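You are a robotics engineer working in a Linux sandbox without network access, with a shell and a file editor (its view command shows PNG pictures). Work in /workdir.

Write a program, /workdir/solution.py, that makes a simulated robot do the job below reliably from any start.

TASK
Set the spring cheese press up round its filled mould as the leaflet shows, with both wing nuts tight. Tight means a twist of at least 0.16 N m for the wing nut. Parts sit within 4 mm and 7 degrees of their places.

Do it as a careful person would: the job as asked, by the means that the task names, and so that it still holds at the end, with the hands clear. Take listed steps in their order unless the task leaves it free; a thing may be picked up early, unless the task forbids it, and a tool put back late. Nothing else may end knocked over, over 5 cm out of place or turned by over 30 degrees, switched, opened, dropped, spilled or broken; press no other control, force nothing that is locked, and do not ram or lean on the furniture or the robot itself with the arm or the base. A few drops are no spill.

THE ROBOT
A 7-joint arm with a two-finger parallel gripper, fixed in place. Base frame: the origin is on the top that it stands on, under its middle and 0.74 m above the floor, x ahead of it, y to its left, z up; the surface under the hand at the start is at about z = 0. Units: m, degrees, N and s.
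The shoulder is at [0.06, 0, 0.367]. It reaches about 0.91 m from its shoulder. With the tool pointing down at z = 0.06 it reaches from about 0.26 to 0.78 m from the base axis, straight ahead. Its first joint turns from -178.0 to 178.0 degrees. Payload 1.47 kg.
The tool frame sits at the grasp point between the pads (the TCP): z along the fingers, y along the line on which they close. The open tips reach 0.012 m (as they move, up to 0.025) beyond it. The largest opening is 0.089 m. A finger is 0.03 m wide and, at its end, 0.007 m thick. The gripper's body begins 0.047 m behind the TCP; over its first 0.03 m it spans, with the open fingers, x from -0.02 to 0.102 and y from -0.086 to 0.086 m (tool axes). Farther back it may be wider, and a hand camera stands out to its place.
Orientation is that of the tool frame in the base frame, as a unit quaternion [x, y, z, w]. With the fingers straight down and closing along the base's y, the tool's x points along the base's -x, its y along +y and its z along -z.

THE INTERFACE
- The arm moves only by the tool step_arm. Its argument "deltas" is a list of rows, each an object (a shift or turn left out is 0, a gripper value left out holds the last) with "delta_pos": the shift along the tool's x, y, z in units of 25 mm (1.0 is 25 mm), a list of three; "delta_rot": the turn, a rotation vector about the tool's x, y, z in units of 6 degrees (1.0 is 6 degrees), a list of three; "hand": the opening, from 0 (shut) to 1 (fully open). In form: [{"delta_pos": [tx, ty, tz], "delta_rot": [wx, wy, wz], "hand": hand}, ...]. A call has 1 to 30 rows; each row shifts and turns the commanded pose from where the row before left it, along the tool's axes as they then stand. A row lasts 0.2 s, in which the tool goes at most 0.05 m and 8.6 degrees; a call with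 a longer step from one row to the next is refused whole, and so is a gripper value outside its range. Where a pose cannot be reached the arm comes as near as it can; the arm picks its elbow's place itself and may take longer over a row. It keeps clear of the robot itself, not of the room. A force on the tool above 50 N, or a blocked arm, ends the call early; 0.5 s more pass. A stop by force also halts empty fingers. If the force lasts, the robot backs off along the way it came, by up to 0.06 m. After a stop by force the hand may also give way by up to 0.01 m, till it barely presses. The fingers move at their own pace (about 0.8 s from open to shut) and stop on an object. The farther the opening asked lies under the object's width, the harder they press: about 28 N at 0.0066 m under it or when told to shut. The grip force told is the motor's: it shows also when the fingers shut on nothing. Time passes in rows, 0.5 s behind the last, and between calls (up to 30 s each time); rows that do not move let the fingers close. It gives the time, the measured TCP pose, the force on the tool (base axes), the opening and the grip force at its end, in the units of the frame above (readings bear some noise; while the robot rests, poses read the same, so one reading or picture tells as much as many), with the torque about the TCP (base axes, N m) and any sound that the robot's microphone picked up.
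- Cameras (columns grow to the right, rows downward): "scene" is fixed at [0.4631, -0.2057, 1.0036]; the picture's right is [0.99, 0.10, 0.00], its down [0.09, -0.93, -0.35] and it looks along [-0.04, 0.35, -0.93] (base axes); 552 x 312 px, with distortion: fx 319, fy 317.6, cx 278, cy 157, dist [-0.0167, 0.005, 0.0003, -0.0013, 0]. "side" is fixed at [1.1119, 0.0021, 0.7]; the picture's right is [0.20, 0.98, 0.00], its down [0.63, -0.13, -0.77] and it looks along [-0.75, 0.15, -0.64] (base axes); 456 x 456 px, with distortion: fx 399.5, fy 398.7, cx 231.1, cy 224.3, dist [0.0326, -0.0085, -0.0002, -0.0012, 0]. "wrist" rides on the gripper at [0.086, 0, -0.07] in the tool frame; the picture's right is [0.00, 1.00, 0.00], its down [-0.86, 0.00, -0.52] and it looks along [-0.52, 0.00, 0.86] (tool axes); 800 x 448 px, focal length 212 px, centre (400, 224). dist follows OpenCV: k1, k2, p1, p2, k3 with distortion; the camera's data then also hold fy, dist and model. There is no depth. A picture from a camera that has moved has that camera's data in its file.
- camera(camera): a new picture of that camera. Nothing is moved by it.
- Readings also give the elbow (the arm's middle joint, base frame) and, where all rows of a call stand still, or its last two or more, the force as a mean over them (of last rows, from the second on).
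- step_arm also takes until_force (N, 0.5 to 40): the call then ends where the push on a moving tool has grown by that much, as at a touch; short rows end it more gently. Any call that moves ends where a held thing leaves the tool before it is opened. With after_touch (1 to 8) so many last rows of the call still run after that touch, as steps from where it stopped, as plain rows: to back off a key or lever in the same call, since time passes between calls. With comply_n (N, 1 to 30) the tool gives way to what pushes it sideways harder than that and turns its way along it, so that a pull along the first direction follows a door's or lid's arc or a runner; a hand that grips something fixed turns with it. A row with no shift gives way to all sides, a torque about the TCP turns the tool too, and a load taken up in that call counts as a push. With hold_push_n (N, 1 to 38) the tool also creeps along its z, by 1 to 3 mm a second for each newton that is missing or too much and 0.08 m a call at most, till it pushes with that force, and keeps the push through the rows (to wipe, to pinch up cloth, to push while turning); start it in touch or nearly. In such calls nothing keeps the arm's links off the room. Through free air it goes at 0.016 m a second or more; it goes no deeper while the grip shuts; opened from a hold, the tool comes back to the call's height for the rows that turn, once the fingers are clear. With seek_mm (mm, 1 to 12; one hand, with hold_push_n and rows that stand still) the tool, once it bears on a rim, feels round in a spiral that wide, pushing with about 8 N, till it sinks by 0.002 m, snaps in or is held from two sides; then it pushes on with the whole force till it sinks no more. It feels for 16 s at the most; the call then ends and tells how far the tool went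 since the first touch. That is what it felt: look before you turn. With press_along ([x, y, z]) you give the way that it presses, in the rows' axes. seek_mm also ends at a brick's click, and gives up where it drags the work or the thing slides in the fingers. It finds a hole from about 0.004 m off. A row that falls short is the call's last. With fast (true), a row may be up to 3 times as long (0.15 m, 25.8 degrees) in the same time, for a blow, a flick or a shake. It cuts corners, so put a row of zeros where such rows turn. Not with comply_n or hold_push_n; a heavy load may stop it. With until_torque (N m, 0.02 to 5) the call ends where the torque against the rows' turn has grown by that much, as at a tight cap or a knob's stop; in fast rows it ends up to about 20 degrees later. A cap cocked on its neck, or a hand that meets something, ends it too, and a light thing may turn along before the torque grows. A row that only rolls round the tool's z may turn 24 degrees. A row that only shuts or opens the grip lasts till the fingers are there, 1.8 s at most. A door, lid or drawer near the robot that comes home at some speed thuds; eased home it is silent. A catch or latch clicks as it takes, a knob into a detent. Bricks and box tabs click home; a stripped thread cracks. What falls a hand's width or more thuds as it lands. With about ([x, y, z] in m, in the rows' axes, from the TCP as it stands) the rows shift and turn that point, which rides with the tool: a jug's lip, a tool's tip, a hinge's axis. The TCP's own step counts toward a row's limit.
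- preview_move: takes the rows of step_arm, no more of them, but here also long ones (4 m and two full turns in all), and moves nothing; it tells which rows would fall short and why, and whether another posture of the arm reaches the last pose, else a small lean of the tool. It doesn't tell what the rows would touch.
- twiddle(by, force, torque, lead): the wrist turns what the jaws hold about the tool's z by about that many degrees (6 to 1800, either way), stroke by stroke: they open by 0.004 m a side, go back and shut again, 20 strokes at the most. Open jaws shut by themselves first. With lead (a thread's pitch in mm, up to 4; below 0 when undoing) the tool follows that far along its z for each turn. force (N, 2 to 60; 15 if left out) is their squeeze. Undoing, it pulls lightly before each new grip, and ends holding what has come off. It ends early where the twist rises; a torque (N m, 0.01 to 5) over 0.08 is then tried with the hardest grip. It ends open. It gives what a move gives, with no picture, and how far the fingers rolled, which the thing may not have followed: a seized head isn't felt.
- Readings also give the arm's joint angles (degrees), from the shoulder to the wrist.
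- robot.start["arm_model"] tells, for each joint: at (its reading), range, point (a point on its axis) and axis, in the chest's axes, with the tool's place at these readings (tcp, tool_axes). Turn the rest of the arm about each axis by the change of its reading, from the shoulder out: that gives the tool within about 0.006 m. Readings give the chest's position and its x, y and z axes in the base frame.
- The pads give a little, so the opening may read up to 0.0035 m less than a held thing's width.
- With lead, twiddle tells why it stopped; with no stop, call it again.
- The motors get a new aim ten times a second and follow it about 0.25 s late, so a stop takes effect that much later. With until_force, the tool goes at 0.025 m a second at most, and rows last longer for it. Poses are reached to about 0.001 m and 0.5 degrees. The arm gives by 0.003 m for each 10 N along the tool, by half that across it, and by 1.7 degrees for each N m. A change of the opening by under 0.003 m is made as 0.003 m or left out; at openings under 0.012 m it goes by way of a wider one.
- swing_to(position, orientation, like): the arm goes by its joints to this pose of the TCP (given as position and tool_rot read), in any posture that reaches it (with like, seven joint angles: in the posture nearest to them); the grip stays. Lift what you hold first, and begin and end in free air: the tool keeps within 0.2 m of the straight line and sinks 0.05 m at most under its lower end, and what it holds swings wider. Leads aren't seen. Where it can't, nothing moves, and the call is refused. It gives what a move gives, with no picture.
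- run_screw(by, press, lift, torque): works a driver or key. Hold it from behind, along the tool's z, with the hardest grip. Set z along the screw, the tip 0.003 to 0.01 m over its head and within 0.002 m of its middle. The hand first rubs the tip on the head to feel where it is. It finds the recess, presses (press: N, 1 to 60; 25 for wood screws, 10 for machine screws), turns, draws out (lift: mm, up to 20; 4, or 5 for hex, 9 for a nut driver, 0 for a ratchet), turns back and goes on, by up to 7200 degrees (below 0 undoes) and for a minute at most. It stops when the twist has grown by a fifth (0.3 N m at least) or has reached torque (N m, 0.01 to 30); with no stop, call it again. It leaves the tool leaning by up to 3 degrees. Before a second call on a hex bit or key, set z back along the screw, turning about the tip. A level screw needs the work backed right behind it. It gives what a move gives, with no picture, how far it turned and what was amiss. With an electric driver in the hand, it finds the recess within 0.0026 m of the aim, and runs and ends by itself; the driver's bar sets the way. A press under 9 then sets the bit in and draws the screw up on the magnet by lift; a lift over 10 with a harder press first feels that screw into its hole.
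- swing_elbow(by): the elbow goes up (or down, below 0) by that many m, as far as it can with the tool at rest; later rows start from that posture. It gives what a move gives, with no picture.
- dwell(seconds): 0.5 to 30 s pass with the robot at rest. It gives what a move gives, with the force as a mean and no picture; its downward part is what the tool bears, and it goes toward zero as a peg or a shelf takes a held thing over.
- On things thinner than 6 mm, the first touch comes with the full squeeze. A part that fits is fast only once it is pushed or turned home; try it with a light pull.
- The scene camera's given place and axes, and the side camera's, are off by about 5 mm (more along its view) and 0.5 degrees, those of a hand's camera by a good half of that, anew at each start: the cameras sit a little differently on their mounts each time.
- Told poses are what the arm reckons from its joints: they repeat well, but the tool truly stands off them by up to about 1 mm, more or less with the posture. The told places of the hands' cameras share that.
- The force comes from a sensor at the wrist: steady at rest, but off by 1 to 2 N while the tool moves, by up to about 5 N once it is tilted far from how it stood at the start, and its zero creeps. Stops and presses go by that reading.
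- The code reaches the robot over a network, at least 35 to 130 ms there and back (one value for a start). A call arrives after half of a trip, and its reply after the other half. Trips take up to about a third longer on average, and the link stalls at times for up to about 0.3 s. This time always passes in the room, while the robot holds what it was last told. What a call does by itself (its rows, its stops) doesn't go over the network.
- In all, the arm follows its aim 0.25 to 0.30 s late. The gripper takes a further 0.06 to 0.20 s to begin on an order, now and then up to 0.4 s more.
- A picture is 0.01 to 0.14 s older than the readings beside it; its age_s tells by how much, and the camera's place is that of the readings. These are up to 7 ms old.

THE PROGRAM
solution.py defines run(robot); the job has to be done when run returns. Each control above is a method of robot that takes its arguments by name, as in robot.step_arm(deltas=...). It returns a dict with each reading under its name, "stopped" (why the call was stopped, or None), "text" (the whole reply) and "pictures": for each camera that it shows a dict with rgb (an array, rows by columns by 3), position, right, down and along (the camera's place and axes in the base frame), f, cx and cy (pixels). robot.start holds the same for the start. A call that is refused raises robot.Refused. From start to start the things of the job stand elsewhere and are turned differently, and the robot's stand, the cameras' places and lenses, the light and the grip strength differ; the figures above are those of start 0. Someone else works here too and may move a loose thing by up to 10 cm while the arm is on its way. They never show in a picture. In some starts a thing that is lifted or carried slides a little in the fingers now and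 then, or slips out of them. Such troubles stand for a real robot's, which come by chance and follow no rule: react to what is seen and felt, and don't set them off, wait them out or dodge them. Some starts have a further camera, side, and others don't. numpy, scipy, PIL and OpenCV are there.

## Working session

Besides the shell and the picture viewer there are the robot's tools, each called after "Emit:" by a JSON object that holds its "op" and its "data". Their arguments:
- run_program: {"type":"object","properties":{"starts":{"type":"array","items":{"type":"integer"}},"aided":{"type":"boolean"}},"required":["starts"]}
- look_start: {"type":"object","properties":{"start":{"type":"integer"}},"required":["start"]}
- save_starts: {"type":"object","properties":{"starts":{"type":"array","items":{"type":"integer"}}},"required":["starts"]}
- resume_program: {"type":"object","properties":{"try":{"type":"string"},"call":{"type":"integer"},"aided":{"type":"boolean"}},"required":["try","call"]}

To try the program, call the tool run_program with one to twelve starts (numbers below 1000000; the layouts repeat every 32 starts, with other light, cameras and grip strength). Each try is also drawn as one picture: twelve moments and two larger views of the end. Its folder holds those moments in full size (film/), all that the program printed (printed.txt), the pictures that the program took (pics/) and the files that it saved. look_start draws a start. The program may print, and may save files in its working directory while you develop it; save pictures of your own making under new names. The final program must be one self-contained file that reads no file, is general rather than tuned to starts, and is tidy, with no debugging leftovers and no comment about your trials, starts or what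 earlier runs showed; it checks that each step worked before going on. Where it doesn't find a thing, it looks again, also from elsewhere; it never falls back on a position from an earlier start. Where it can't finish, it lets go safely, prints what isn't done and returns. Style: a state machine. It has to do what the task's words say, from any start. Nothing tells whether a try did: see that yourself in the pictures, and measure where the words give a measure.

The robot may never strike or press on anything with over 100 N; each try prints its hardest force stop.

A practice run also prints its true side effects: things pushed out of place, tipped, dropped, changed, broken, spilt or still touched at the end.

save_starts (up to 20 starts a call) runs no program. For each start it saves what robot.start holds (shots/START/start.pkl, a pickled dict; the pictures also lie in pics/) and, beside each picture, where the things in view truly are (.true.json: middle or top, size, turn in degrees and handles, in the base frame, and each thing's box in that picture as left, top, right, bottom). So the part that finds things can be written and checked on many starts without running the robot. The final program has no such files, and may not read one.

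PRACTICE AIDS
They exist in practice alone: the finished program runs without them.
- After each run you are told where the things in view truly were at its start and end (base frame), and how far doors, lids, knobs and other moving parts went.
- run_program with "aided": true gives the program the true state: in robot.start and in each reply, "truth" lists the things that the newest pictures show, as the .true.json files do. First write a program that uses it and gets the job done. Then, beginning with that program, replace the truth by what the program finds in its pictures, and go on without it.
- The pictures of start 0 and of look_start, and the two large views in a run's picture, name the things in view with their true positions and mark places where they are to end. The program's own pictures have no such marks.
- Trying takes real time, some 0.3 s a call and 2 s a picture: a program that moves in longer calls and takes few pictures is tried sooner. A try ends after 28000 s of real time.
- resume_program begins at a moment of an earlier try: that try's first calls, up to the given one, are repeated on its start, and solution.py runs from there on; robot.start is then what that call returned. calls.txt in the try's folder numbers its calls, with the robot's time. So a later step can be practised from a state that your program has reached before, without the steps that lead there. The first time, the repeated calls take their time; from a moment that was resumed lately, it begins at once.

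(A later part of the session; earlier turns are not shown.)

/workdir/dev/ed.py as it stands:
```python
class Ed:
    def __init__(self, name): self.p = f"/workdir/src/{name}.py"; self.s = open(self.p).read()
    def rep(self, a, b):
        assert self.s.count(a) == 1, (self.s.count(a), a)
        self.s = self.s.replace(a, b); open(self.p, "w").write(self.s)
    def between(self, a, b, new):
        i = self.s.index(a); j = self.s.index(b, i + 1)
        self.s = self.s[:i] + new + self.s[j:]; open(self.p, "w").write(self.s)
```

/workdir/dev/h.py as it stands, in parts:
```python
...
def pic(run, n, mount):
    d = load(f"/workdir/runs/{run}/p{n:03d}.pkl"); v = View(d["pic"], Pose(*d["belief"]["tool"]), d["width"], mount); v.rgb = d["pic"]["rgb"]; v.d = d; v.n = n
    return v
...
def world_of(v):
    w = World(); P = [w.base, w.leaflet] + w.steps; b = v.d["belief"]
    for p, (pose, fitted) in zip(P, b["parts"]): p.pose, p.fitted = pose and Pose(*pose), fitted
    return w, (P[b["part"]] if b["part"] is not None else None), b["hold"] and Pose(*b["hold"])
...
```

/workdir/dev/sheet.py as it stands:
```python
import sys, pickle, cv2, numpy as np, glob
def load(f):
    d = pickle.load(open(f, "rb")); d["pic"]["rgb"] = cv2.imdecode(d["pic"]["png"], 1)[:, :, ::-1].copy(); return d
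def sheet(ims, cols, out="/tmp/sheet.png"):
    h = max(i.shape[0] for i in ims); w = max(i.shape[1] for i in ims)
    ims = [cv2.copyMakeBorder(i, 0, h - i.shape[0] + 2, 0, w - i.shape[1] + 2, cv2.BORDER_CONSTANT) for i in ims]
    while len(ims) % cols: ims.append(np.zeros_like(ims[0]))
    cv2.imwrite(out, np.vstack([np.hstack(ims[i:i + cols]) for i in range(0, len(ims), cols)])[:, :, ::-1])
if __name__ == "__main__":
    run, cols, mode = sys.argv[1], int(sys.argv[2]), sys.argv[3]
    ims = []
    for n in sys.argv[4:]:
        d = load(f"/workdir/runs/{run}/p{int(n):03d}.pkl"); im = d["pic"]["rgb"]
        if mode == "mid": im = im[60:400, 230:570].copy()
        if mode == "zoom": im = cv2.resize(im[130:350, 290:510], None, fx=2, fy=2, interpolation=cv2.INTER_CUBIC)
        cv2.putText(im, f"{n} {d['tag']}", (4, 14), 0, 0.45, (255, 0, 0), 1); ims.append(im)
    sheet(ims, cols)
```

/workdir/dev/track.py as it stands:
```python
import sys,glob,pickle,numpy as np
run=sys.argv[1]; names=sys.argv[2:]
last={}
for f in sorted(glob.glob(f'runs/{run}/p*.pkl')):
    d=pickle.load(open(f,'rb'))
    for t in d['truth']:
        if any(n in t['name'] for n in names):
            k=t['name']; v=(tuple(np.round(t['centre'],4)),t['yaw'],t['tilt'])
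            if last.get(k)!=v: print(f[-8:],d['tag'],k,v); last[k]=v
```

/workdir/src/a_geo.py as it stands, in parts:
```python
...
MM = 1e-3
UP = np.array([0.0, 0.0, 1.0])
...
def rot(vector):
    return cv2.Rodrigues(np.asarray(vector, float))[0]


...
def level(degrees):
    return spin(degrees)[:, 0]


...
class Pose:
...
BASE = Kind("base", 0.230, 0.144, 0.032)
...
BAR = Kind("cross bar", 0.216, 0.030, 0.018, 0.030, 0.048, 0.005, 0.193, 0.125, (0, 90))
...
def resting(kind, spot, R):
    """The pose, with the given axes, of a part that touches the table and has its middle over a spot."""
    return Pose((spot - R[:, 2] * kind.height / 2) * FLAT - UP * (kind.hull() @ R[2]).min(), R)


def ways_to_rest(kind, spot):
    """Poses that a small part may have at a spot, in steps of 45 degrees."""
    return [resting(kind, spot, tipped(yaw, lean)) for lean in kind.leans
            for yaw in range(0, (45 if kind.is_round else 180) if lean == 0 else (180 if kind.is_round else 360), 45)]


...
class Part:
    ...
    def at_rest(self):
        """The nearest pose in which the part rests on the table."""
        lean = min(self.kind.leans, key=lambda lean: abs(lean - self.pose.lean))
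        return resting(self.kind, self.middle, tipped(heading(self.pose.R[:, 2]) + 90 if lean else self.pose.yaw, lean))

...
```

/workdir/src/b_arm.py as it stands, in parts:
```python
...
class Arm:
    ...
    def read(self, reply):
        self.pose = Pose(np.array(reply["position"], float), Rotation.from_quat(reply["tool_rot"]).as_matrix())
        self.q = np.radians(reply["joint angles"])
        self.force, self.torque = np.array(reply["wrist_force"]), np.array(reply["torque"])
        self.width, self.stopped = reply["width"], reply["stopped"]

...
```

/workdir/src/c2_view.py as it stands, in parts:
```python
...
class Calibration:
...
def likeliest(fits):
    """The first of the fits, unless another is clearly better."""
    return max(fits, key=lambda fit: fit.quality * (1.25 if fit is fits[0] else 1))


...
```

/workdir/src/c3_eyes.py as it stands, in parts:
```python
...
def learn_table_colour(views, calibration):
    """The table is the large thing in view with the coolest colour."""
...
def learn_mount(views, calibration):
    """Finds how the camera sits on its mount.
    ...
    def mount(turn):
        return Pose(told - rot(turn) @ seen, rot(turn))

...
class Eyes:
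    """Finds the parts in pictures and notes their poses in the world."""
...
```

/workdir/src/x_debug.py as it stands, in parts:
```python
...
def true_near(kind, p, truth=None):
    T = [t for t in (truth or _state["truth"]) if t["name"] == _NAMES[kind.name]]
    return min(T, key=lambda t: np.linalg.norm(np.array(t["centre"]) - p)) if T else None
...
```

```bash
cd /workdir && python3 dev/summ.py 039 | cut -c1-190 | grep -v "leaflet err\|relocate wing nut$"; python3 dev/slips.py 039; python3 dev/track.py 039_start302 "drip dish" | sed 's/np.float64//g' | head
```

```text
039_start300 probes - | maxF (np.float64(5.2), '458.1 start_thread wing nut') | torques ['0.24', '0.27']
039_start301 probes - | maxF (np.float64(5.5), '601.0 run_down wing nut') | torques ['0.26', '0.24']
     358.6 stand_up wing nut: SETBACK the held thing left the tool; the commanded pose is now the measured one
039_start302 probes - | maxF (np.float64(6.7), '723.5 start_thread wing nut') | torques ['0.25', '0.25']
     81.0 carry drip dish: SETBACK the drip dish has slipped
     96.1 survey drip dish: drip dish err [ -1.4  -0.5 -16. ] yaw 0.0 lean 0/19
     135.7 pick drip dish: FIT drip dish q 0.27 err [ -2.2  -0.3 -16. ] yaw 0.0 lean 0/19
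     139.3 pick drip dish: FIT drip dish q 0.21 err [ -3.5   0.5 -16. ] yaw 0.0 lean 0/19
     139.3 pick drip dish: SETBACK the drip dish is not where it was
     157.7 survey drip dish: drip dish err [-130.4   95.7  -16. ] yaw 0.0 lean 0/19
     157.7 survey drip dish: mould NONE
     193.8 pick drip dish: FIT drip dish q 0.21 err [-126.3   90.   -16. ] yaw 0.0 lean 0/19
     193.8 pick drip dish: SETBACK the drip dish is not where it was
     209.2 survey drip dish: drip dish err [ -1.5  -0.3 -16. ] yaw 0.0 lean 0/19
     249.1 pick drip dish: FIT drip dish q 0.41 err [ -1.1  -0.5 -16. ] yaw 0.0 lean 0/19
     252.7 pick drip dish: FIT drip dish q 0.31 err [ -1.  -1. -16.] yaw 0.0 lean 0/19
039_start303 probes win2 | maxF (np.float64(5.4), '432.7 start_thread wing nut') | torques ['0.24', '0.25']
039_start304 probes col3 win7 | maxF (np.float64(6.0), '586.6 start_thread wing nut') | torques ['0.26', '0.25']
     486.8 stand_up wing nut: SETBACK the held thing left the tool; the commanded pose is now the measured one
039_start305 probes win2 | maxF (np.float64(6.6), '532.9 run_down wing nut') | torques ['0.24', '0.24']
     263.5 align spring: HAND spring q 0.21 err [-0.1 -0.3 -3.9] yaw 0.0 lean 0/0
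     266.6 align spring: HAND spring q 0.27 err [ 0.1  0.2 -5. ] yaw 0.0 lean 0/0
039_start306 probes win2 | maxF (np.float64(8.0), '501.3 start_thread wing nut') | torques ['0.28', '0.25']
039_start307 probes spr2 win2 | maxF (np.float64(5.1), '532.0 start_thread wing nut') | torques ['0.24', '0.28']
039_start309 probes col5 win2 | maxF (np.float64(7.4), '876.5 run_down wing nut') | torques ['0.25', '0.24']
     187.2 pick cross bar: FIT cross bar q 0.18 err [-10.2 -72.1   0.2] yaw -0.0 lean 0/0
     187.2 pick cross bar: SETBACK the cross bar is not where it was
039_start310 probes - | maxF (np.float64(7.3), '534.5 start_thread wing nut') | torques ['0.24', '0.26']
     411.4 pick wing nut: FIT wing nut q 0.38 err [ 0.3 -0.3 -0.1] yaw 9.2 lean 90/90
     418.1 pick wing nut: SETBACK the jaws missed the wing nut
039_start315 probes - | maxF (np.float64(6.6), '477.6 start_thread wing nut') | torques ['0.24', '0.24']
     186.6 carry cross bar: SETBACK the held thing left the tool; the commanded pose is now the measured one
     366.6 align collar: HAND collar q 0.26 err [-0.1  0.5 -0.4] yaw 0.0 lean 1/0
039_start317 probes - | maxF (np.float64(5.3), '371.9 pick wing nut') | torques ['0.24', '0.27']
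039_start301 stand_up wing nut hand [ 0.629 -0.113  0.111] -> [([0.695, -0.054, 0.008], 90)]
039_start302 carry drip dish hand [0.152 0.297 0.201] -> [([0.168, 0.296, 0.026], 19)]
039_start304 stand_up wing nut hand [0.455 0.143 0.361] -> [([0.515, 0.109, 0.008], 90)]
039_start315 carry cross bar hand [ 0.172 -0.404  0.36 ] -> [([0.119, -0.418, 0.009], 0)]
p001.pkl look_round None drip dish (((0.094), (0.277), (0.01)), -5.0, 0)
p013.pkl survey drip dish drip dish (((0.168), (0.296), (0.026)), -2.0, 19)
p036.pkl survey drip dish drip dish (((0.16), (0.295), (0.01)), -12.0, 0)
p044.pkl align drip dish drip dish (((0.33), (0.293), (0.225)), 8.0, 3)
p045.pkl align drip dish drip dish (((0.33), (0.292), (0.067)), 8.0, 0)
p046.pkl check_fit drip dish drip dish (((0.33), (0.293), (0.042)), 8.0, 0)
p103.pkl run_down wing nut drip dish (((0.33), (0.293), (0.042)), 9.0, 0)
```

```bash
cd /workdir && grep -n "CANDIDATES drip\|CANDIDATES mould\|SETBACK\|STATE pick drip\|PIC \(19\|20\|27\|34\|35\|36\)" runs/039_start302/log.txt | cut -c1-120; sed -n '/PIC 35/,+8p' runs/039_start302/log.txt | cut -c1-200; python3 dev/sheet.py 039_start302 2 full 13 19 20 35
```

```text
46:  CANDIDATES drip dish [0.31, 0.13, 0.02, 0.0, 0.0]
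47:  CANDIDATES mould [0.56, 0.0, 0.02, 0.0, 0.01, 0.01]
66:STATE pick drip dish
81:SETBACK the drip dish has slipped
103:  CANDIDATES drip dish [0.09, 0.19, 0.13, 0.03]
104:  CANDIDATES mould [0.57, 0.08, 0.09, 0.0, 0.01]
123:STATE pick drip dish
128:  PIC 19 
131:  PIC 20 
133:SETBACK the drip dish is not where it was
155:  CANDIDATES drip dish [0.21, 0.19, 0.02, 0.0]
156:  CANDIDATES mould [0.1, 0.0, 0.0, 0.01, 0.0]
175:STATE pick drip dish
178:  PIC 27 
180:SETBACK the drip dish is not where it was
202:  CANDIDATES drip dish [0.12, 0.15, 0.02, 0.0, 0.0]
203:  CANDIDATES mould [0.6, 0.02, 0.0, 0.02, 0.0]
222:STATE pick drip dish
227:  PIC 34 
230:  PIC 35 
233:SETBACK stopped in row 2: the force on the tool changed by as much as was asked; the commanded pose now lies on the 
239:  PIC 36 
255:  CANDIDATES drip dish [0.43, 0.11, 0.13, 0.02, 0.0]
256:  CANDIDATES mould [0.61, 0.09, 0.11, 0.0, 0.01]
275:STATE pick drip dish
  PIC 35 
  FIT drip dish q 0.31 err [ -1.  -1. -16.] yaw 0.0 lean 0/19
  254.9 follow p [0.1539 0.3466 0.0389] e [0. 0. 0.] [0. 0. 0.] F [-0.4  0.3 -0.1] T [-0.04 -0.08 -0.01] w 0.0241 [  74   23    0  150   -4    7 -117] stopped in row 2: the force on the tool changed b
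SETBACK stopped in row 2: the force on the tool changed by as much as was asked; the commanded pose now lies on the row's line, as far along as the tool got
STATE recover drip dish
  256.0 rest p [0.153  0.3458 0.0389] e [-0.9 -0.8  0. ] [0. 0. 0.] F [-0.4 -0.1  0.2] T [ 0.01 -0.06 -0.01] w 0.0241 [  74   23    0  150   -4    7 -117]   
  259.6 follow p [0.1549 0.3461 0.2625] e [ 1.9  0.3 -0.5] [-0.1  0.5  0.1] F [-0.7  0.4 -0.2] T [-0.05 -0.12  0.  ] w 0.0241 [  69  -17    5  145    2   51 -122]   
STATE survey drip dish
  261.1 set_jaws p [0.1549 0.3461 0.2622] e [ 1.9  0.3 -0.8] [-0.1  0.6  0.1] F [-0.9  0.3 -0.2] T [-0.03 -0.15 -0.01] w 0.0887 [  69  -16    5  145    2   51 -122]   
```

View /tmp/sheet.png

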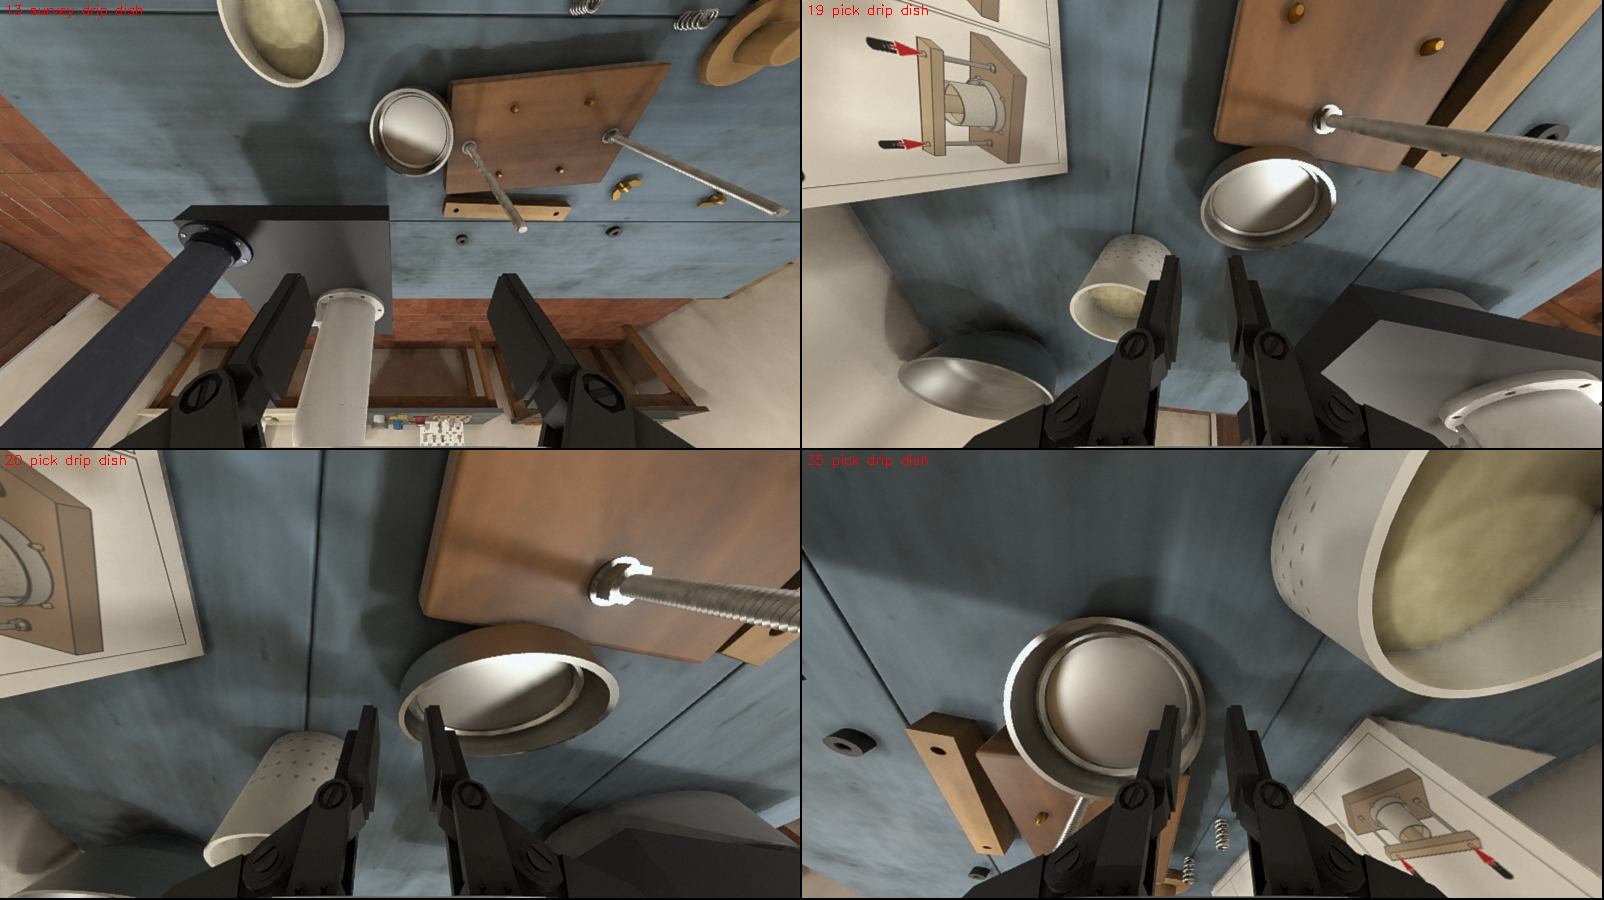

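```bash
cd /workdir && python3 - <<'EOF'
import sys; sys.path.insert(0, 'dev')
from ed import Ed
Ed('a_geo').rep('''        return self.pose.lean < 20
''', '''        return self.pose.lean < 45
''')
Ed('a_geo').rep('''    def solids(self):
        kind, pose = self.kind, self.pose
''', '''    def propped_up(self):
        """Poses of a large part that rests on the table at one side and on something else at the other."""
        flat, step = self.at_rest(), 45 if self.kind.is_round else 180
        return [resting(self.kind, self.middle, rot(level(flat.yaw + 90 + side) * rise / self.kind.length) @ flat.R)
                for rise in (0.02, 0.04) for side in range(0, 360, step)]

    def solids(self):
        kind, pose = self.kind, self.pose
''')
Ed('c3_eyes').rep('''        """Fits a part close to where it is believed to be; a small one may have tipped over."""''',
'''        """Fits a part close to where it is believed to be; it may have tipped over, or lean on something."""''')
Ed('c3_eyes').rep('''                                         for prior in ways_to_rest(kind, part.middle)])
''', '''                                         for prior in ways_to_rest(kind, part.middle)])
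            elif kind is not BASE and fit.quality < 0.55:
                fit = likeliest([fit] + [self.fit(part, prior, [view], shift, turn, 8 * MM)
                                         for prior in part.propped_up()])
''')
EOF
sed -n '/def find(self/,/def in_hand/p' src/c3_eyes.py
cat > dev/b23.py <<'EOF'
# replay of pick pictures of large parts: flat against propped fits
from h import *
k = int(sys.argv[1]); runs = [f.split("/")[-2] for p in sys.argv[2].split(",") for f in sorted(glob.glob(f"/workdir/runs/{p}*/log.txt"))]
def cal_of(run):
    f = f"/workdir/dev/cal_{run}.pkl"
    if not os.path.exists(f):
        m = Calibration(); V = [pic(run, n, m) for n in range(5, 11)]; learn_table_colour(V, m); learn_mount(V, m); pickle.dump((m.mount.p, m.mount.R, m.warmth, m.light, m.offset), open(f, "wb"))
    a = pickle.load(open(f, "rb")); return Calibration(Pose(a[0], a[1]), *a[2:])
if __name__ == "__main__":
  for run in runs[k::2]:
    L = open(f"/workdir/runs/{run}/log.txt").read().split("\n"); tag = ""; cal = None; out = []
    for l in L:
        if l.startswith("STATE"): tag = l[6:]
        if l.startswith("  PIC") and tag in ("pick drip dish", "pick mould", "pick follower", "pick cross bar"):
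            cal = cal or cal_of(run); v = pic(run, int(l.split()[1]), cal); w, part, _ = world_of(v); e = Eyes(None, w); kind = part.kind
            shift, turn = (5 * MM, 4) if kind is BAR else (5 * MM, 10)
            flat = e.fit(part, part.at_rest(), [v], shift, turn, tries=2000)
            if flat.quality > 0.55: continue
            prop = max([e.fit(part, p, [v], shift, turn, 8 * MM) for p in part.propped_up()], key=lambda f: f.quality)
            t = true_near(kind, part.middle, v.d["truth"]); d = np.array(t["centre"]) - prop.pose(UP * kind.height / 2) if t else np.zeros(3)
            out.append(f"{v.n} {kind.name[:3]} {flat.quality:.2f}/{prop.quality:.2f}" + (f" lean {prop.pose.lean:.0f}/{t and t['tilt']} err {np.round(d*1e3)}" if prop.quality > 1.15 * flat.quality else ""))
    print(run, " | ".join(out), flush=True)
EOF
head -c 300 dev/b20.py; grep -n "cal_" dev/b20.py
```

```text
    def find(self, part, view):
        """Fits a part close to where it is believed to be; it may have tipped over, or lean on something."""
        kind = part.kind
        shift, turn = {BASE: (2 * MM, 1), BAR: (5 * MM, 4)}.get(kind, (5 * MM, 10))
        if part.on_table:
            fit = self.fit(part, part.at_rest(), [view], shift, turn, tries=2000)
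            if part.rod and fit.quality < 0.45:
                fit = likeliest([fit] + [self.fit(part, prior, [view], shift, 15)
                                         for prior in ways_to_rest(kind, part.middle)])
            elif kind is not BASE and fit.quality < 0.55:
                fit = likeliest([fit] + [self.fit(part, prior, [view], shift, turn, 8 * MM)
                                         for prior in part.propped_up()])
        else:
            fit = self.fit(part, part.pose, [view], shift, turn, 2 * MM, 2000)
        if not self.accept(part, fit):
            raise Setback(f"the {kind.name} is not where it was")

    def in_hand(self, part, hold, view):
exec(open('/workdir/dev/h.py').read())
part_i=int(sys.argv[1])
def calib(run):
    f=f"/workdir/dev/cal_{run}.pkl"
    if not os.path.exists(f):
        m=Calibration(); V=[pic(run,n,m) for n in range(5,11)]; learn_table_colour(V,m); learn_mount(V,m); pickle.dump((m.mount.p,m.mount.R,m.warmth,m.ligh4:    f=f"/workdir/dev/cal_{run}.pkl"
```

```bash
cd /workdir && ls && ls dev src && cat build.sh && wc -l src/* && cat dev/b23.py
```

```text
__pycache__
build.sh
dev
pics
runs
shots
solution.py
src
start0
dev:
b1.py
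b10.py
b11.py
b12.py
b13.py
b14.py
b15.py
b16.py
b17.py
b18.py
b19.py
b2.py
b20.py
b21.py
b22.py
b23.py
b3.py
b4.py
b5.py
b6.py
b7.py
b8.py
b9.py
cal_030_start140.pkl
cal_030_start141.pkl
cal_030_start142.pkl
cal_030_start143.pkl
cal_030_start144.pkl
cal_030_start145.pkl
cal_030_start146.pkl
cal_030_start148.pkl
cal_030_start149.pkl
cal_030_start150.pkl
cal_030_start169.pkl
cal_030_start211.pkl
cal_032_start141.pkl
cal_032_start144.pkl
cal_032_start147.pkl
cal_032_start150.pkl
cal_032_start151.pkl
cal_032_start152.pkl
cal_032_start153.pkl
cal_032_start154.pkl
cal_032_start155.pkl
cal_032_start156.pkl
cal_032_start157.pkl
cal_032_start158.pkl
coil2.py
common.py
core.py
crop.py
ed.py
final_v1.py
h.py
kin.py
layouts.py
mc.py
mount_016_start1.npy
mount_016_start10.npy
mount_016_start6.npy
mount_018_start12.npy
mount_018_start2.npy
mount_018_start21.npy
mount_018_start3.npy
mount_018_start5.npy
mount_018_start7.npy
mount_018_start8.npy
mount_018_start9.npy
mounts.pkl
moved.py
par.sh
par2.sh
rep.py
s0.png
s1.png
sheet.py
show.py
slips.py
summ.py
survclear.py
survclear2.py
t1.py
t10.py
t11.py
t12.py
t13.py
t14.py
t2.py
t3.py
t4.py
t5.py
t6.py
t7.py
t8.py
t9.py
track.py
truth.py
v.png
v2.png
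v3.png
vis.py
x_test1.py
x_test2.py

src:
a_geo.py
b_arm.py
c1_shapes.py
c2_view.py
c3_eyes.py
d_job.py
x_debug.py
#!/bin/bash
cd /workdir
ALL="src/a_geo.py src/b_arm.py src/c1_shapes.py src/c2_view.py src/c3_eyes.py src/d_job.py"
case $1 in
 debug) cat $ALL src/x_debug.py > solution.py;;
 final) cat $ALL | grep -v '^ *trace(' > solution.py;;
esac
python3 -m py_compile solution.py
  389 src/a_geo.py
  241 src/b_arm.py
  164 src/c1_shapes.py
  226 src/c2_view.py
  269 src/c3_eyes.py
  445 src/d_job.py
   58 src/x_debug.py
 1792 total
# replay of pick pictures of large parts: flat against propped fits
from h import *
k = int(sys.argv[1]); runs = [f.split("/")[-2] for p in sys.argv[2].split(",") for f in sorted(glob.glob(f"/workdir/runs/{p}*/log.txt"))]
def cal_of(run):
    f = f"/workdir/dev/cal_{run}.pkl"
    if not os.path.exists(f):
        m = Calibration(); V = [pic(run, n, m) for n in range(5, 11)]; learn_table_colour(V, m); learn_mount(V, m); pickle.dump((m.mount.p, m.mount.R, m.warmth, m.light, m.offset), open(f, "wb"))
    a = pickle.load(open(f, "rb")); return Calibration(Pose(a[0], a[1]), *a[2:])
if __name__ == "__main__":
  for run in runs[k::2]:
    L = open(f"/workdir/runs/{run}/log.txt").read().split("\n"); tag = ""; cal = None; out = []
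    for l in L:
        if l.startswith("STATE"): tag = l[6:]
        if l.startswith("  PIC") and tag in ("pick drip dish", "pick mould", "pick follower", "pick cross bar"):
            cal = cal or cal_of(run); v = pic(run, int(l.split()[1]), cal); w, part, _ = world_of(v); e = Eyes(None, w); kind = part.kind
            shift, turn = (5 * MM, 4) if kind is BAR else (5 * MM, 10)
            flat = e.fit(part, part.at_rest(), [v], shift, turn, tries=2000)
            if flat.quality > 0.55: continue
            prop = max([e.fit(part, p, [v], shift, turn, 8 * MM) for p in part.propped_up()], key=lambda f: f.quality)
            t = true_near(kind, part.middle, v.d["truth"]); d = np.array(t["centre"]) - prop.pose(UP * kind.height / 2) if t else np.zeros(3)
            out.append(f"{v.n} {kind.name[:3]} {flat.quality:.2f}/{prop.quality:.2f}" + (f" lean {prop.pose.lean:.0f}/{t and t['tilt']} err {np.round(d*1e3)}" if prop.quality > 1.15 * flat.quality else ""))
    print(run, " | ".join(out), flush=True)
```

```bash
cd /workdir && cat src/d_job.py
```

```text
# ---------------------------------------------------------------- the job

TIGHT = 0.23              # N m, with a margin over the twist that is asked
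FIRST_TURN = 120          # degrees, with which a nut takes the thread
STROKE_OPENING = 0.056    # clears the wings
LOOKOUT = 0.33            # a height at which the hand is above everything on the table
# Turn from the base's azimuth, reach, roll and tilt of the hand.
VIEWPOINTS = ((-35, 0.36, -60, 0), (-30, 0.43, 0, 31), (0, 0.46, 0, 31), (30, 0.43, 0, 31), (35, 0.36, 60, 0))


class Job:
    """The state machine. Each state is a method that returns the next state, or None at the end."""
    MOST_SETBACKS = 8        # in one step
    MOST_STATES = 500
    MOST_GRASPS = 8

    def __init__(self, robot):
        self.robot, self.world, self.arm = robot, World(), Arm(robot)
        self.planner, self.eyes = Planner(self.arm.kin, self.world), Eyes(self.arm, self.world)
        self.part = None      # the part being worked on
        self.hold = None      # its pose in the tool frame while it is held
        self.grasp = None     # how it is taken
        self.then = None      # the state that follows the grasp
        self.fitting = None   # how it is put in
        self.setbacks = self.grasps = self.surveys = 0

    def run(self):
        state, steps = self.look_round, itertools.count()
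        while state is not None and self.setbacks < self.MOST_SETBACKS + 3:
            if self.setbacks >= self.MOST_SETBACKS or next(steps) > self.MOST_STATES:
                state = self.finish
            try:
                trace("STATE", state.__name__, self.part and self.part.kind.name)
                state = state()
            except (Setback, self.robot.Refused, ValueError, cv2.error) as trouble:
                trace("SETBACK", trouble)
                print(f"{state.__name__}: {trouble}")
                self.count_setbacks(self.setbacks + 1)
                state = self.recover
        undone = [f"{part.kind.name} not fitted" for part in self.world.steps if not part.fitted] + \
            ["wing nut not tight" for nut in self.world.nuts if not nut.tight]
        print("Not done: " + ", ".join(undone) if undone else "The press is set up, and both wing nuts are tight.")

    def count_setbacks(self, count):
        """With each setback in a step, fainter sightings and other ways are given a turn."""
        self.setbacks, self.planner.variety, self.eyes.strictness = count, count / 2, 0.9 ** count

    # ------------------------------------------------------------ going places

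    def travel(self, goal, q):
        """Takes the hand, with what it holds, to a pose in free air."""
        arm = self.arm
        balls, but = np.vstack([finger_balls(arm.width), PALM_BALLS]), []
        if self.hold is not None:
            points = self.hold(self.part.kind.hull())
            balls, but = np.vstack([balls, np.c_[points, np.zeros(len(points))]]), [self.part]
        (rise, fall), postures = self.planner.route(arm.q, q, balls, but)
        if rise > MM and not arm.shift(UP * rise) and self.hold is not None:
            self.check_hold()
        for posture in postures[:-1]:
            arm.swing(posture)
        arm.swing(postures[-1], goal.shifted(UP * fall))
        if fall > MM:
            self.go(goal)

    def go(self, goal, pace=0.03, **options):
        if not self.arm.move(goal, pace, **options):
            raise Setback(self.arm.stopped or "the hand did not get there")

    def go_above(self, option):
        self.travel(option.pose.shifted(UP * option.rise), option.above)

    def look_from(self, options):
        """A list with the view from the best of the options; it is empty if none of them is within reach."""
        option = self.planner.best(options)
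        if option is None:
            return []
        self.go_above(option)
        return [self.eyes.look()]

    # ------------------------------------------------------------ holding

    def squeezed(self):
        """The opening that is asked of the jaws for a firm grip."""
        return max(0.0, self.grasp.width - self.grasp.give - 0.012)

    def holding(self):
        return self.hold is not None and self.arm.width > self.squeezed() + MM

    def check_hold(self):
        if not self.holding() or not self.grasp.grips(self.arm.width):
            raise Setback(f"the {self.part.kind.name} has slipped")

    def let_go(self, opening, rise, slide_out=0.0):
        self.part.pose, self.hold = self.arm.pose @ self.hold, None
        self.arm.set_jaws(opening)
        if slide_out:
            self.arm.shift(-self.arm.aim.R[:, 2] * slide_out, 4 * MM)
        self.arm.shift(UP * rise)

    def best_fitting(self, hold):
        part, seat = self.part, self.world.seat(self.part)
        options = self.planner.placings(part, hold, seat, (0, 180) if part.kind is BAR else range(0, 360, 15))
        if part.kind is NUT:    # the wrist alone has to start the thread
            azimuth = self.arm.kin.azimuth(seat.p)
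            options = [option for option in options
                       if option.pose.lean > 165 and wrap(azimuth - option.pose.yaw) < 155 - FIRST_TURN]
        for option in options:
            option.cost = 2 * abs(option.pose.R[:, 1] @ seat.R[:, 1]) if part.rod else 0
        nested = [other for other in self.world.steps if other.kind is MOULD and part.kind is FOLLOWER]
        return self.planner.best(options, but=[part] + nested)

    def best_setting_down(self, attitudes):
        """Where and how to put the held part on a bare spot of the table, in one of the given (axes, cost)."""
        kind, world, kin = self.part.kind, self.world, self.arm.kin
        spots, margins = world.bare_spots[:, :3], world.bare_spots[:, 3]
        room = np.minimum(world.room(np.c_[spots, 0 * margins][:, None], [self.part]), margins) - kind.length / 2
        ways = [abs(apart(spot, kin.shoulder) - 0.52) / 0.05 + apart(spot, world.base.pose.p) / 0.1 for spot in spots]
        costs = ways + np.maximum(0, 0.14 - room) / 0.02
        good = [index for index in np.argsort(costs) if room[index] > 0.02 and kin.azimuth(spots[index]) < LAST_AZIMUTH]
        options = [Option(resting(kind, spots[index], spin(yaw) @ R) @ self.hold.inverse(),
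                          min(self.grasp.width + 0.012, FULL_OPENING), costs[index] + cost)
                   for index in good[:12] for R, cost in attitudes for yaw in range(0, 360, 30)]
        return self.planner.best(options, but=[self.part])

    def set_down(self, attitudes, slide_out=0.0):
        option = self.best_setting_down(attitudes) or self.grasp    # else it goes back to where it was taken
        self.go_above(option)
        if self.arm.move(option.pose.shifted(UP * 0.025), until_force=8):
            self.arm.move(option.pose.shifted(-UP * MM), 2 * MM, until_force=3)
        self.let_go(option.opening, option.rise, slide_out)

    def over_seat(self, height):
        """The tool pose, headed as it is now, that holds the part upright over its seat at a height."""
        seat, now = self.world.seat(self.part), self.arm.aim @ self.hold
        yaw = now.yaw + wrap(seat.yaw - now.yaw, 180) if self.part.kind is BAR else now.yaw
        return Pose(seat.p * FLAT + UP * height, spin(yaw)) @ self.hold.inverse()

    def held_height(self):
        return (self.arm.pose @ self.hold).p[2]

    # ------------------------------------------------------------ states: finding

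    def look_round(self):
        """Finds the base and the leaflet, from above everything and close to the robot."""
        arm, kin, world = self.arm, self.arm.kin, self.world
        arm.set_jaws(FULL_OPENING)
        arm.shift(UP * max(0, LOOKOUT - arm.pose.p[2]))
        views, start = [self.eyes.look()], kin.azimuth(arm.pose.p)
        middle, roll = np.clip(start, -25, 25) + (0, 15, -15)[self.setbacks % 3], np.copysign(155, arm.q[6])
        if arm.q[1] > 0 and abs(arm.q[2]) > np.radians(45):    # with the elbow out sideways the hand would sag
            arm.swing(kin.stand_upper_arm(arm.q))
        for turn in (-45, 0, 45)[::1 if start < middle else -1]:
            pose = Pose(kin.around(middle + turn, 0.38, LOOKOUT), down(middle + turn - roll))
            q = kin.solve(pose)
            if q is not None:
                arm.swing(q, pose)
                views.append(self.eyes.look())
        self.eyes.get_bearings(views)
        trace("  FOUND", world)
        for part in (world.base, world.leaflet):
            if part.pose is None:
                raise Setback(f"the {part.kind.name} is not in sight")
        return self.survey

    def survey(self):
        """Looks over the table from several places round the base, other ones each time."""
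        arm, kin = self.arm, self.arm.kin
        arm.set_jaws(FULL_OPENING)
        views, middle = [self.eyes.look()], kin.azimuth(self.world.base.pose.p)
        aside = (0, 1, -1)[self.surveys % 3]
        self.surveys += 1
        for turn, reach, roll, tilt in VIEWPOINTS[::1 if kin.azimuth(arm.pose.p) < middle else -1]:
            azimuth = min(middle + turn + 12 * aside, LAST_AZIMUTH)
            pose = Pose(kin.around(azimuth, reach, 0.31), down(azimuth + roll + 25 * aside, tilt))
            views += self.look_from([Option(pose, FULL_OPENING, rise=0)])
        self.eyes.search(views)
        return self.choose

    def choose(self):
        """Takes up the first step of the leaflet that is not done."""
        world = self.world
        todo = [part for part in world.steps if not part.fitted]
        if not todo:
            return self.tighten
        self.part = todo[0]
        if any(part.pose is None for part in todo) and self.surveys < 3:
            return self.survey
        if self.part.pose is None:
            raise Setback(f"the {self.part.kind.name} is not in sight")
        return self.plan

    # ------------------------------------------------------------ states: fetching

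    def plan(self):
        """Chooses a grasp to fit the part, else to stand it up, else to move it somewhere better."""
        part, planner = self.part, self.planner
        self.grasps += 1
        if self.grasps > self.MOST_GRASPS:
            self.grasps = 0
            raise Setback(f"the {part.kind.name} cannot be taken the right way")
        if part.upright:
            self.then = self.carry
            self.grasp = planner.best(planner.grasps(part), part,
                                      suits=lambda option: self.best_fitting(option.pose.inverse() @ part.pose))
        else:
            self.then = self.stand_up
            self.grasp = planner.best(planner.righting_grasps(part), part)
        if self.grasp is None:
            self.then = self.relocate
            self.grasp = planner.best(planner.grasps(part), part)
        if self.grasp is None:
            raise Setback(f"there is no room to take the {part.kind.name}")
        return self.pick

    def pick(self):
        arm, part, grasp = self.arm, self.part, self.grasp
        arm.set_jaws(grasp.opening)
        self.go_above(grasp)
        pose = grasp.pose
        for rise in (max(0.03, part.kind.height - part.kind.tips_at + 0.012), 0):
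            before = part.pose
            self.eyes.find(part, self.eyes.look())
            turn = 0 if part.kind.is_round and part.upright else wrap(part.pose.yaw - before.yaw)
            if apart(before.p, part.pose.p) > 8 * MM or abs(turn) > 12 or abs(before.lean - part.pose.lean) > 30:
                return self.plan
            pose = pose.turned(spin(turn), before.p).shifted((part.pose.p - before.p) * FLAT)
            self.go(pose.shifted(UP * rise), until_force=8)
        if part.kind is NUT and not part.upright:    # a wing may lie on the table, so the tips go right down to it
            arm.move(pose.shifted(-UP * 5 * MM), 1.5 * MM, until_force=3)
        arm.set_jaws(self.squeezed())
        if not grasp.grips(arm.width):
            arm.set_jaws(grasp.opening)
            raise Setback(f"the jaws missed the {part.kind.name}")
        self.hold = arm.pose.inverse() @ part.pose
        if part.on_table:
            part.at_press = None
        self.go(arm.aim.shifted(UP * 0.025), 0.015)
        overhang = 0.02 - gaps([STAND_PLATE], part.pose(part.kind.hull())).min()
        if overhang > 0:
            self.go(arm.aim.shifted(level(heading(part.pose.p - [*STAND_PLATE[:2], 0])) * 1.4 * overhang))
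        self.check_hold()
        return self.then

    def relocate(self):
        self.set_down([(self.part.pose.R, 0)])
        self.eyes.find(self.part, self.eyes.look())
        return self.plan

    def stand_up(self):
        """Tips the lying part most of the way onto its underside; its weight does the rest."""
        part = self.part
        leans = (90,) if part.pose.lean > 105 else {BAR: (40, 45), SPRING: (0, 5, 10), NUT: (15, 20, 25)}[part.kind]
        self.set_down([(tipped(part.pose.yaw, lean), lean / 3) for lean in leans], 0.02 * (part.kind is BAR))
        if part.pose.lean < 60:
            part.pose = Pose(part.pose.p * FLAT, spin(part.pose.yaw))
        self.eyes.find(part, self.eyes.look())
        return self.plan

    def carry(self):
        self.fitting = self.best_fitting(self.hold)
        if self.fitting is None:
            raise Setback(f"there is no room to fit the {self.part.kind.name}")
        self.go_above(self.fitting)
        return self.align

    # ------------------------------------------------------------ states: fitting

    def align(self):
        """Sees the base and the held part in one picture, and brings the part over its seat."""
        base = self.world.base
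        for height in (0.015, 0.004):
            self.check_hold()
            view, before = self.eyes.look(), base.pose
            self.hold = self.eyes.in_hand(self.part, self.hold, view)
            self.eyes.find(base, view)
            if apart(before.p, base.pose.p) > 8 * MM or abs(wrap(base.pose.yaw - before.yaw)) > 5:
                return self.carry
            if (self.arm.pose @ self.hold).lean > 20:
                raise Setback(f"the {self.part.kind.name} has turned in the fingers")
            self.go(self.over_seat(self.part.kind.mouth + height), until_force=8)
            self.part.at_press = self.arm.pose @ self.hold
        return self.enter

    def enter(self):
        """Lowers the held part through the mouth of its seat, feeling round for the way in if it catches."""
        arm, kind = self.arm, self.part.kind
        inside = max(kind.mouth - 6 * MM, kind.seat)
        ahead = heading(np.cross(UP, arm.pose.R[:, 1]))
        probes = [(0, 0)] + [(radius, angle) for radius, count in ((1.3, 6), (2.6, 10), (3.9, 14))
                             for angle in np.arange(count) * 360 / count]
        for radius, angle in sorted(probes, key=lambda probe: probe[0] * (2 - abs(level(probe[1])[0]))):
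            self.check_hold()
            aside = level(ahead + angle) * radius * MM
            arm.move(self.over_seat(kind.mouth + 3 * MM).shifted(aside))
            arm.move(self.over_seat(inside - MM).shifted(aside), MM, until_force=7)
            trace("LOWER", radius, angle, (arm.pose @ self.hold).p, arm.force)
            if self.held_height() < inside + 2 * MM:
                return self.start_thread if kind is NUT else self.lower
            arm.shift(UP * 4 * MM)
        raise Setback(f"the {kind.name} does not go in")

    def lower(self):
        """Takes the part down to its seat and lets go; on the rods it may slide the rest of the way."""
        arm, seat = self.arm, self.part.kind.seat
        for _ in range(3):
            if self.held_height() > seat + 8 * MM:
                arm.shift(UP * (seat + 6 * MM - self.held_height()), 5 * MM, until_force=10)
            if seat + 2 * MM < self.held_height() < seat + 8 * MM:
                arm.shift(UP * (seat - MM - self.held_height()), 1.5 * MM, until_force=4)
        self.let_go(self.fitting.opening, self.fitting.rise)
        return self.check_fit

    def start_thread(self):
        self.arm.twist(FIRST_TURN, (self.arm.pose @ self.hold).p, pace=12, hold_push_n=4)
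        self.let_go(STROKE_OPENING, 0.04)
        return self.check_fit

    def check_fit(self):
        self.part.at_press = self.part.pose
        return self.note_fit if self.eyes.on_seat(self.part, self.eyes.look()) else self.inspect

    def inspect(self):
        """Looks for the part on the press from several sides; if it is out of its place there, it is taken again."""
        part, seat, views = self.part, self.world.seat(self.part), []
        over = seat.p * FLAT + UP * (ROD_TOP + 0.045)
        self.arm.set_jaws(FULL_OPENING)
        for side in self.planner.random.uniform(0, 120) + np.array([0, 120, 240]):
            part.pose = part.at_press
            options = [Option(Pose(over, down(side + turn, tilt)), FULL_OPENING, (abs(turn) + abs(tilt)) / 20, rise=0)
                       for turn in (0, -30, 30) for tilt in (0, -20, 20)]
            for view in self.look_from(options):
                if self.eyes.on_seat(part, view):
                    return self.note_fit
                views.append(view)
        if views and self.eyes.find_on_press(part, [part.at_press, seat], views):
            return self.note_fit if self.world.seated(part) else self.plan
        return self.survey

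    def note_fit(self):
        self.part.fitted, self.grasps = True, 0
        self.count_setbacks(0)
        return self.choose

    # ------------------------------------------------------------ states: tightening

    def tighten(self):
        """Runs the nuts down by turns, so that the cross bar stays level."""
        loose = [nut for nut in self.world.nuts if not nut.tight]
        if not loose:
            return self.finish
        self.part = min(loose, key=lambda nut: nut.turned)
        if self.part.turned > 20 * 360:
            raise Setback("the wing nut does not get tight")
        return self.run_down

    def run_down(self):
        """Turns a nut by its boss, about half a turn at a stroke, till it meets the collar."""
        arm, nut = self.arm, self.part
        azimuth = arm.kin.azimuth(self.world.seat(nut).p)

        def grip(yaw):
            height = nut.pose.p[2] + 4 * MM + tip_reach(NUT.width)
            return Pose(self.world.seat(nut).p * FLAT + UP * height, down(yaw + wrap(nut.pose.yaw - yaw, 180)))

        option = Option(grip(azimuth + 45), STROKE_OPENING, rise=0.04)
        if self.planner.posture(option) == np.inf:
            raise Setback("the wing nut is out of reach")
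        arm.set_jaws(STROKE_OPENING)
        self.go_above(option)
        nut.at_press = nut.pose
        if not self.eyes.on_seat(nut, self.eyes.look()):
            nut.pose = nut.at_press
            if self.setbacks > 1:
                nut.fitted = False
                raise Setback("the wing nut is not seen on its rod")
        self.go(grip(option.pose.yaw), until_force=6)
        axis = arm.aim.p * FLAT
        for stroke in range(4):
            if stroke:
                arm.twist(-180, axis)
            arm.set_jaws(0)
            if abs(arm.width - NUT.width) > 3 * MM:
                arm.set_jaws(STROKE_OPENING)
                raise Setback("the jaws missed the wing nut")
            start = wrap(arm.aim.yaw - azimuth)
            free = arm.twist(start + 90, axis, pace=12, until_torque=0.1)
            nut.tight = not free and self.snug(axis)
            turned = start - wrap(arm.pose.yaw - azimuth)
            trace("STROKE", nut.rod, arm.torque, arm.force, arm.width, nut.tight, round(turned))
            nut.pose, nut.turned = Pose(nut.pose.p - UP * PITCH * turned / 360, spin(arm.pose.yaw)), nut.turned + turned
            axis = axis + arm.force * FLAT * 0.03 * MM
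            arm.set_jaws(STROKE_OPENING)
            if not free:
                break
        arm.shift(UP * 0.04)
        return self.tighten

    def snug(self, axis):
        """Turns on in small steps, in which the pads come to bear on the wings. Returns whether the nut is tight."""
        for _ in range(22):
            self.arm.twist(2.5, axis)
            trace("SNUG", self.arm.torque, self.arm.force, self.arm.width)
            if self.arm.torque[2] > TIGHT:
                return True
        return False

    # ------------------------------------------------------------ states: trouble and the end

    def get_clear(self):
        """Lifts the hand off whatever it is at."""
        arm = self.arm
        arm.rest()
        if not self.holding():
            self.hold = None
        top = ROD_TOP if gaps(self.world.base.solids(), arm.pose.p) < 0.25 else 0.08
        arm.aim = arm.pose
        arm.shift(UP * np.clip(top + 0.07 - arm.pose.p[2], 0, 0.25), 0.015)

    def recover(self):
        if self.world.base.pose is not None:
            self.get_clear()
        if self.hold is not None:
            if self.setbacks == 1 and self.then == self.carry:
                return self.carry
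            self.set_down([(self.part.pose.R, 0)])
            self.part.at_press = None
        if self.world.base.pose is None or self.world.leaflet.pose is None:
            return self.look_round
        lost_at_press = self.part and self.part.at_press and not self.part.fitted
        return self.inspect if lost_at_press else self.survey

    def finish(self):
        """Leaves the hand empty and clear of the press."""
        if self.world.base.pose is not None:
            self.get_clear()
        if self.hold is not None:
            self.set_down([(self.part.pose.R, 0)])
        self.arm.shift(UP * max(0, 0.32 - self.arm.pose.p[2]))


def run(robot):
    Job(robot).run()
```

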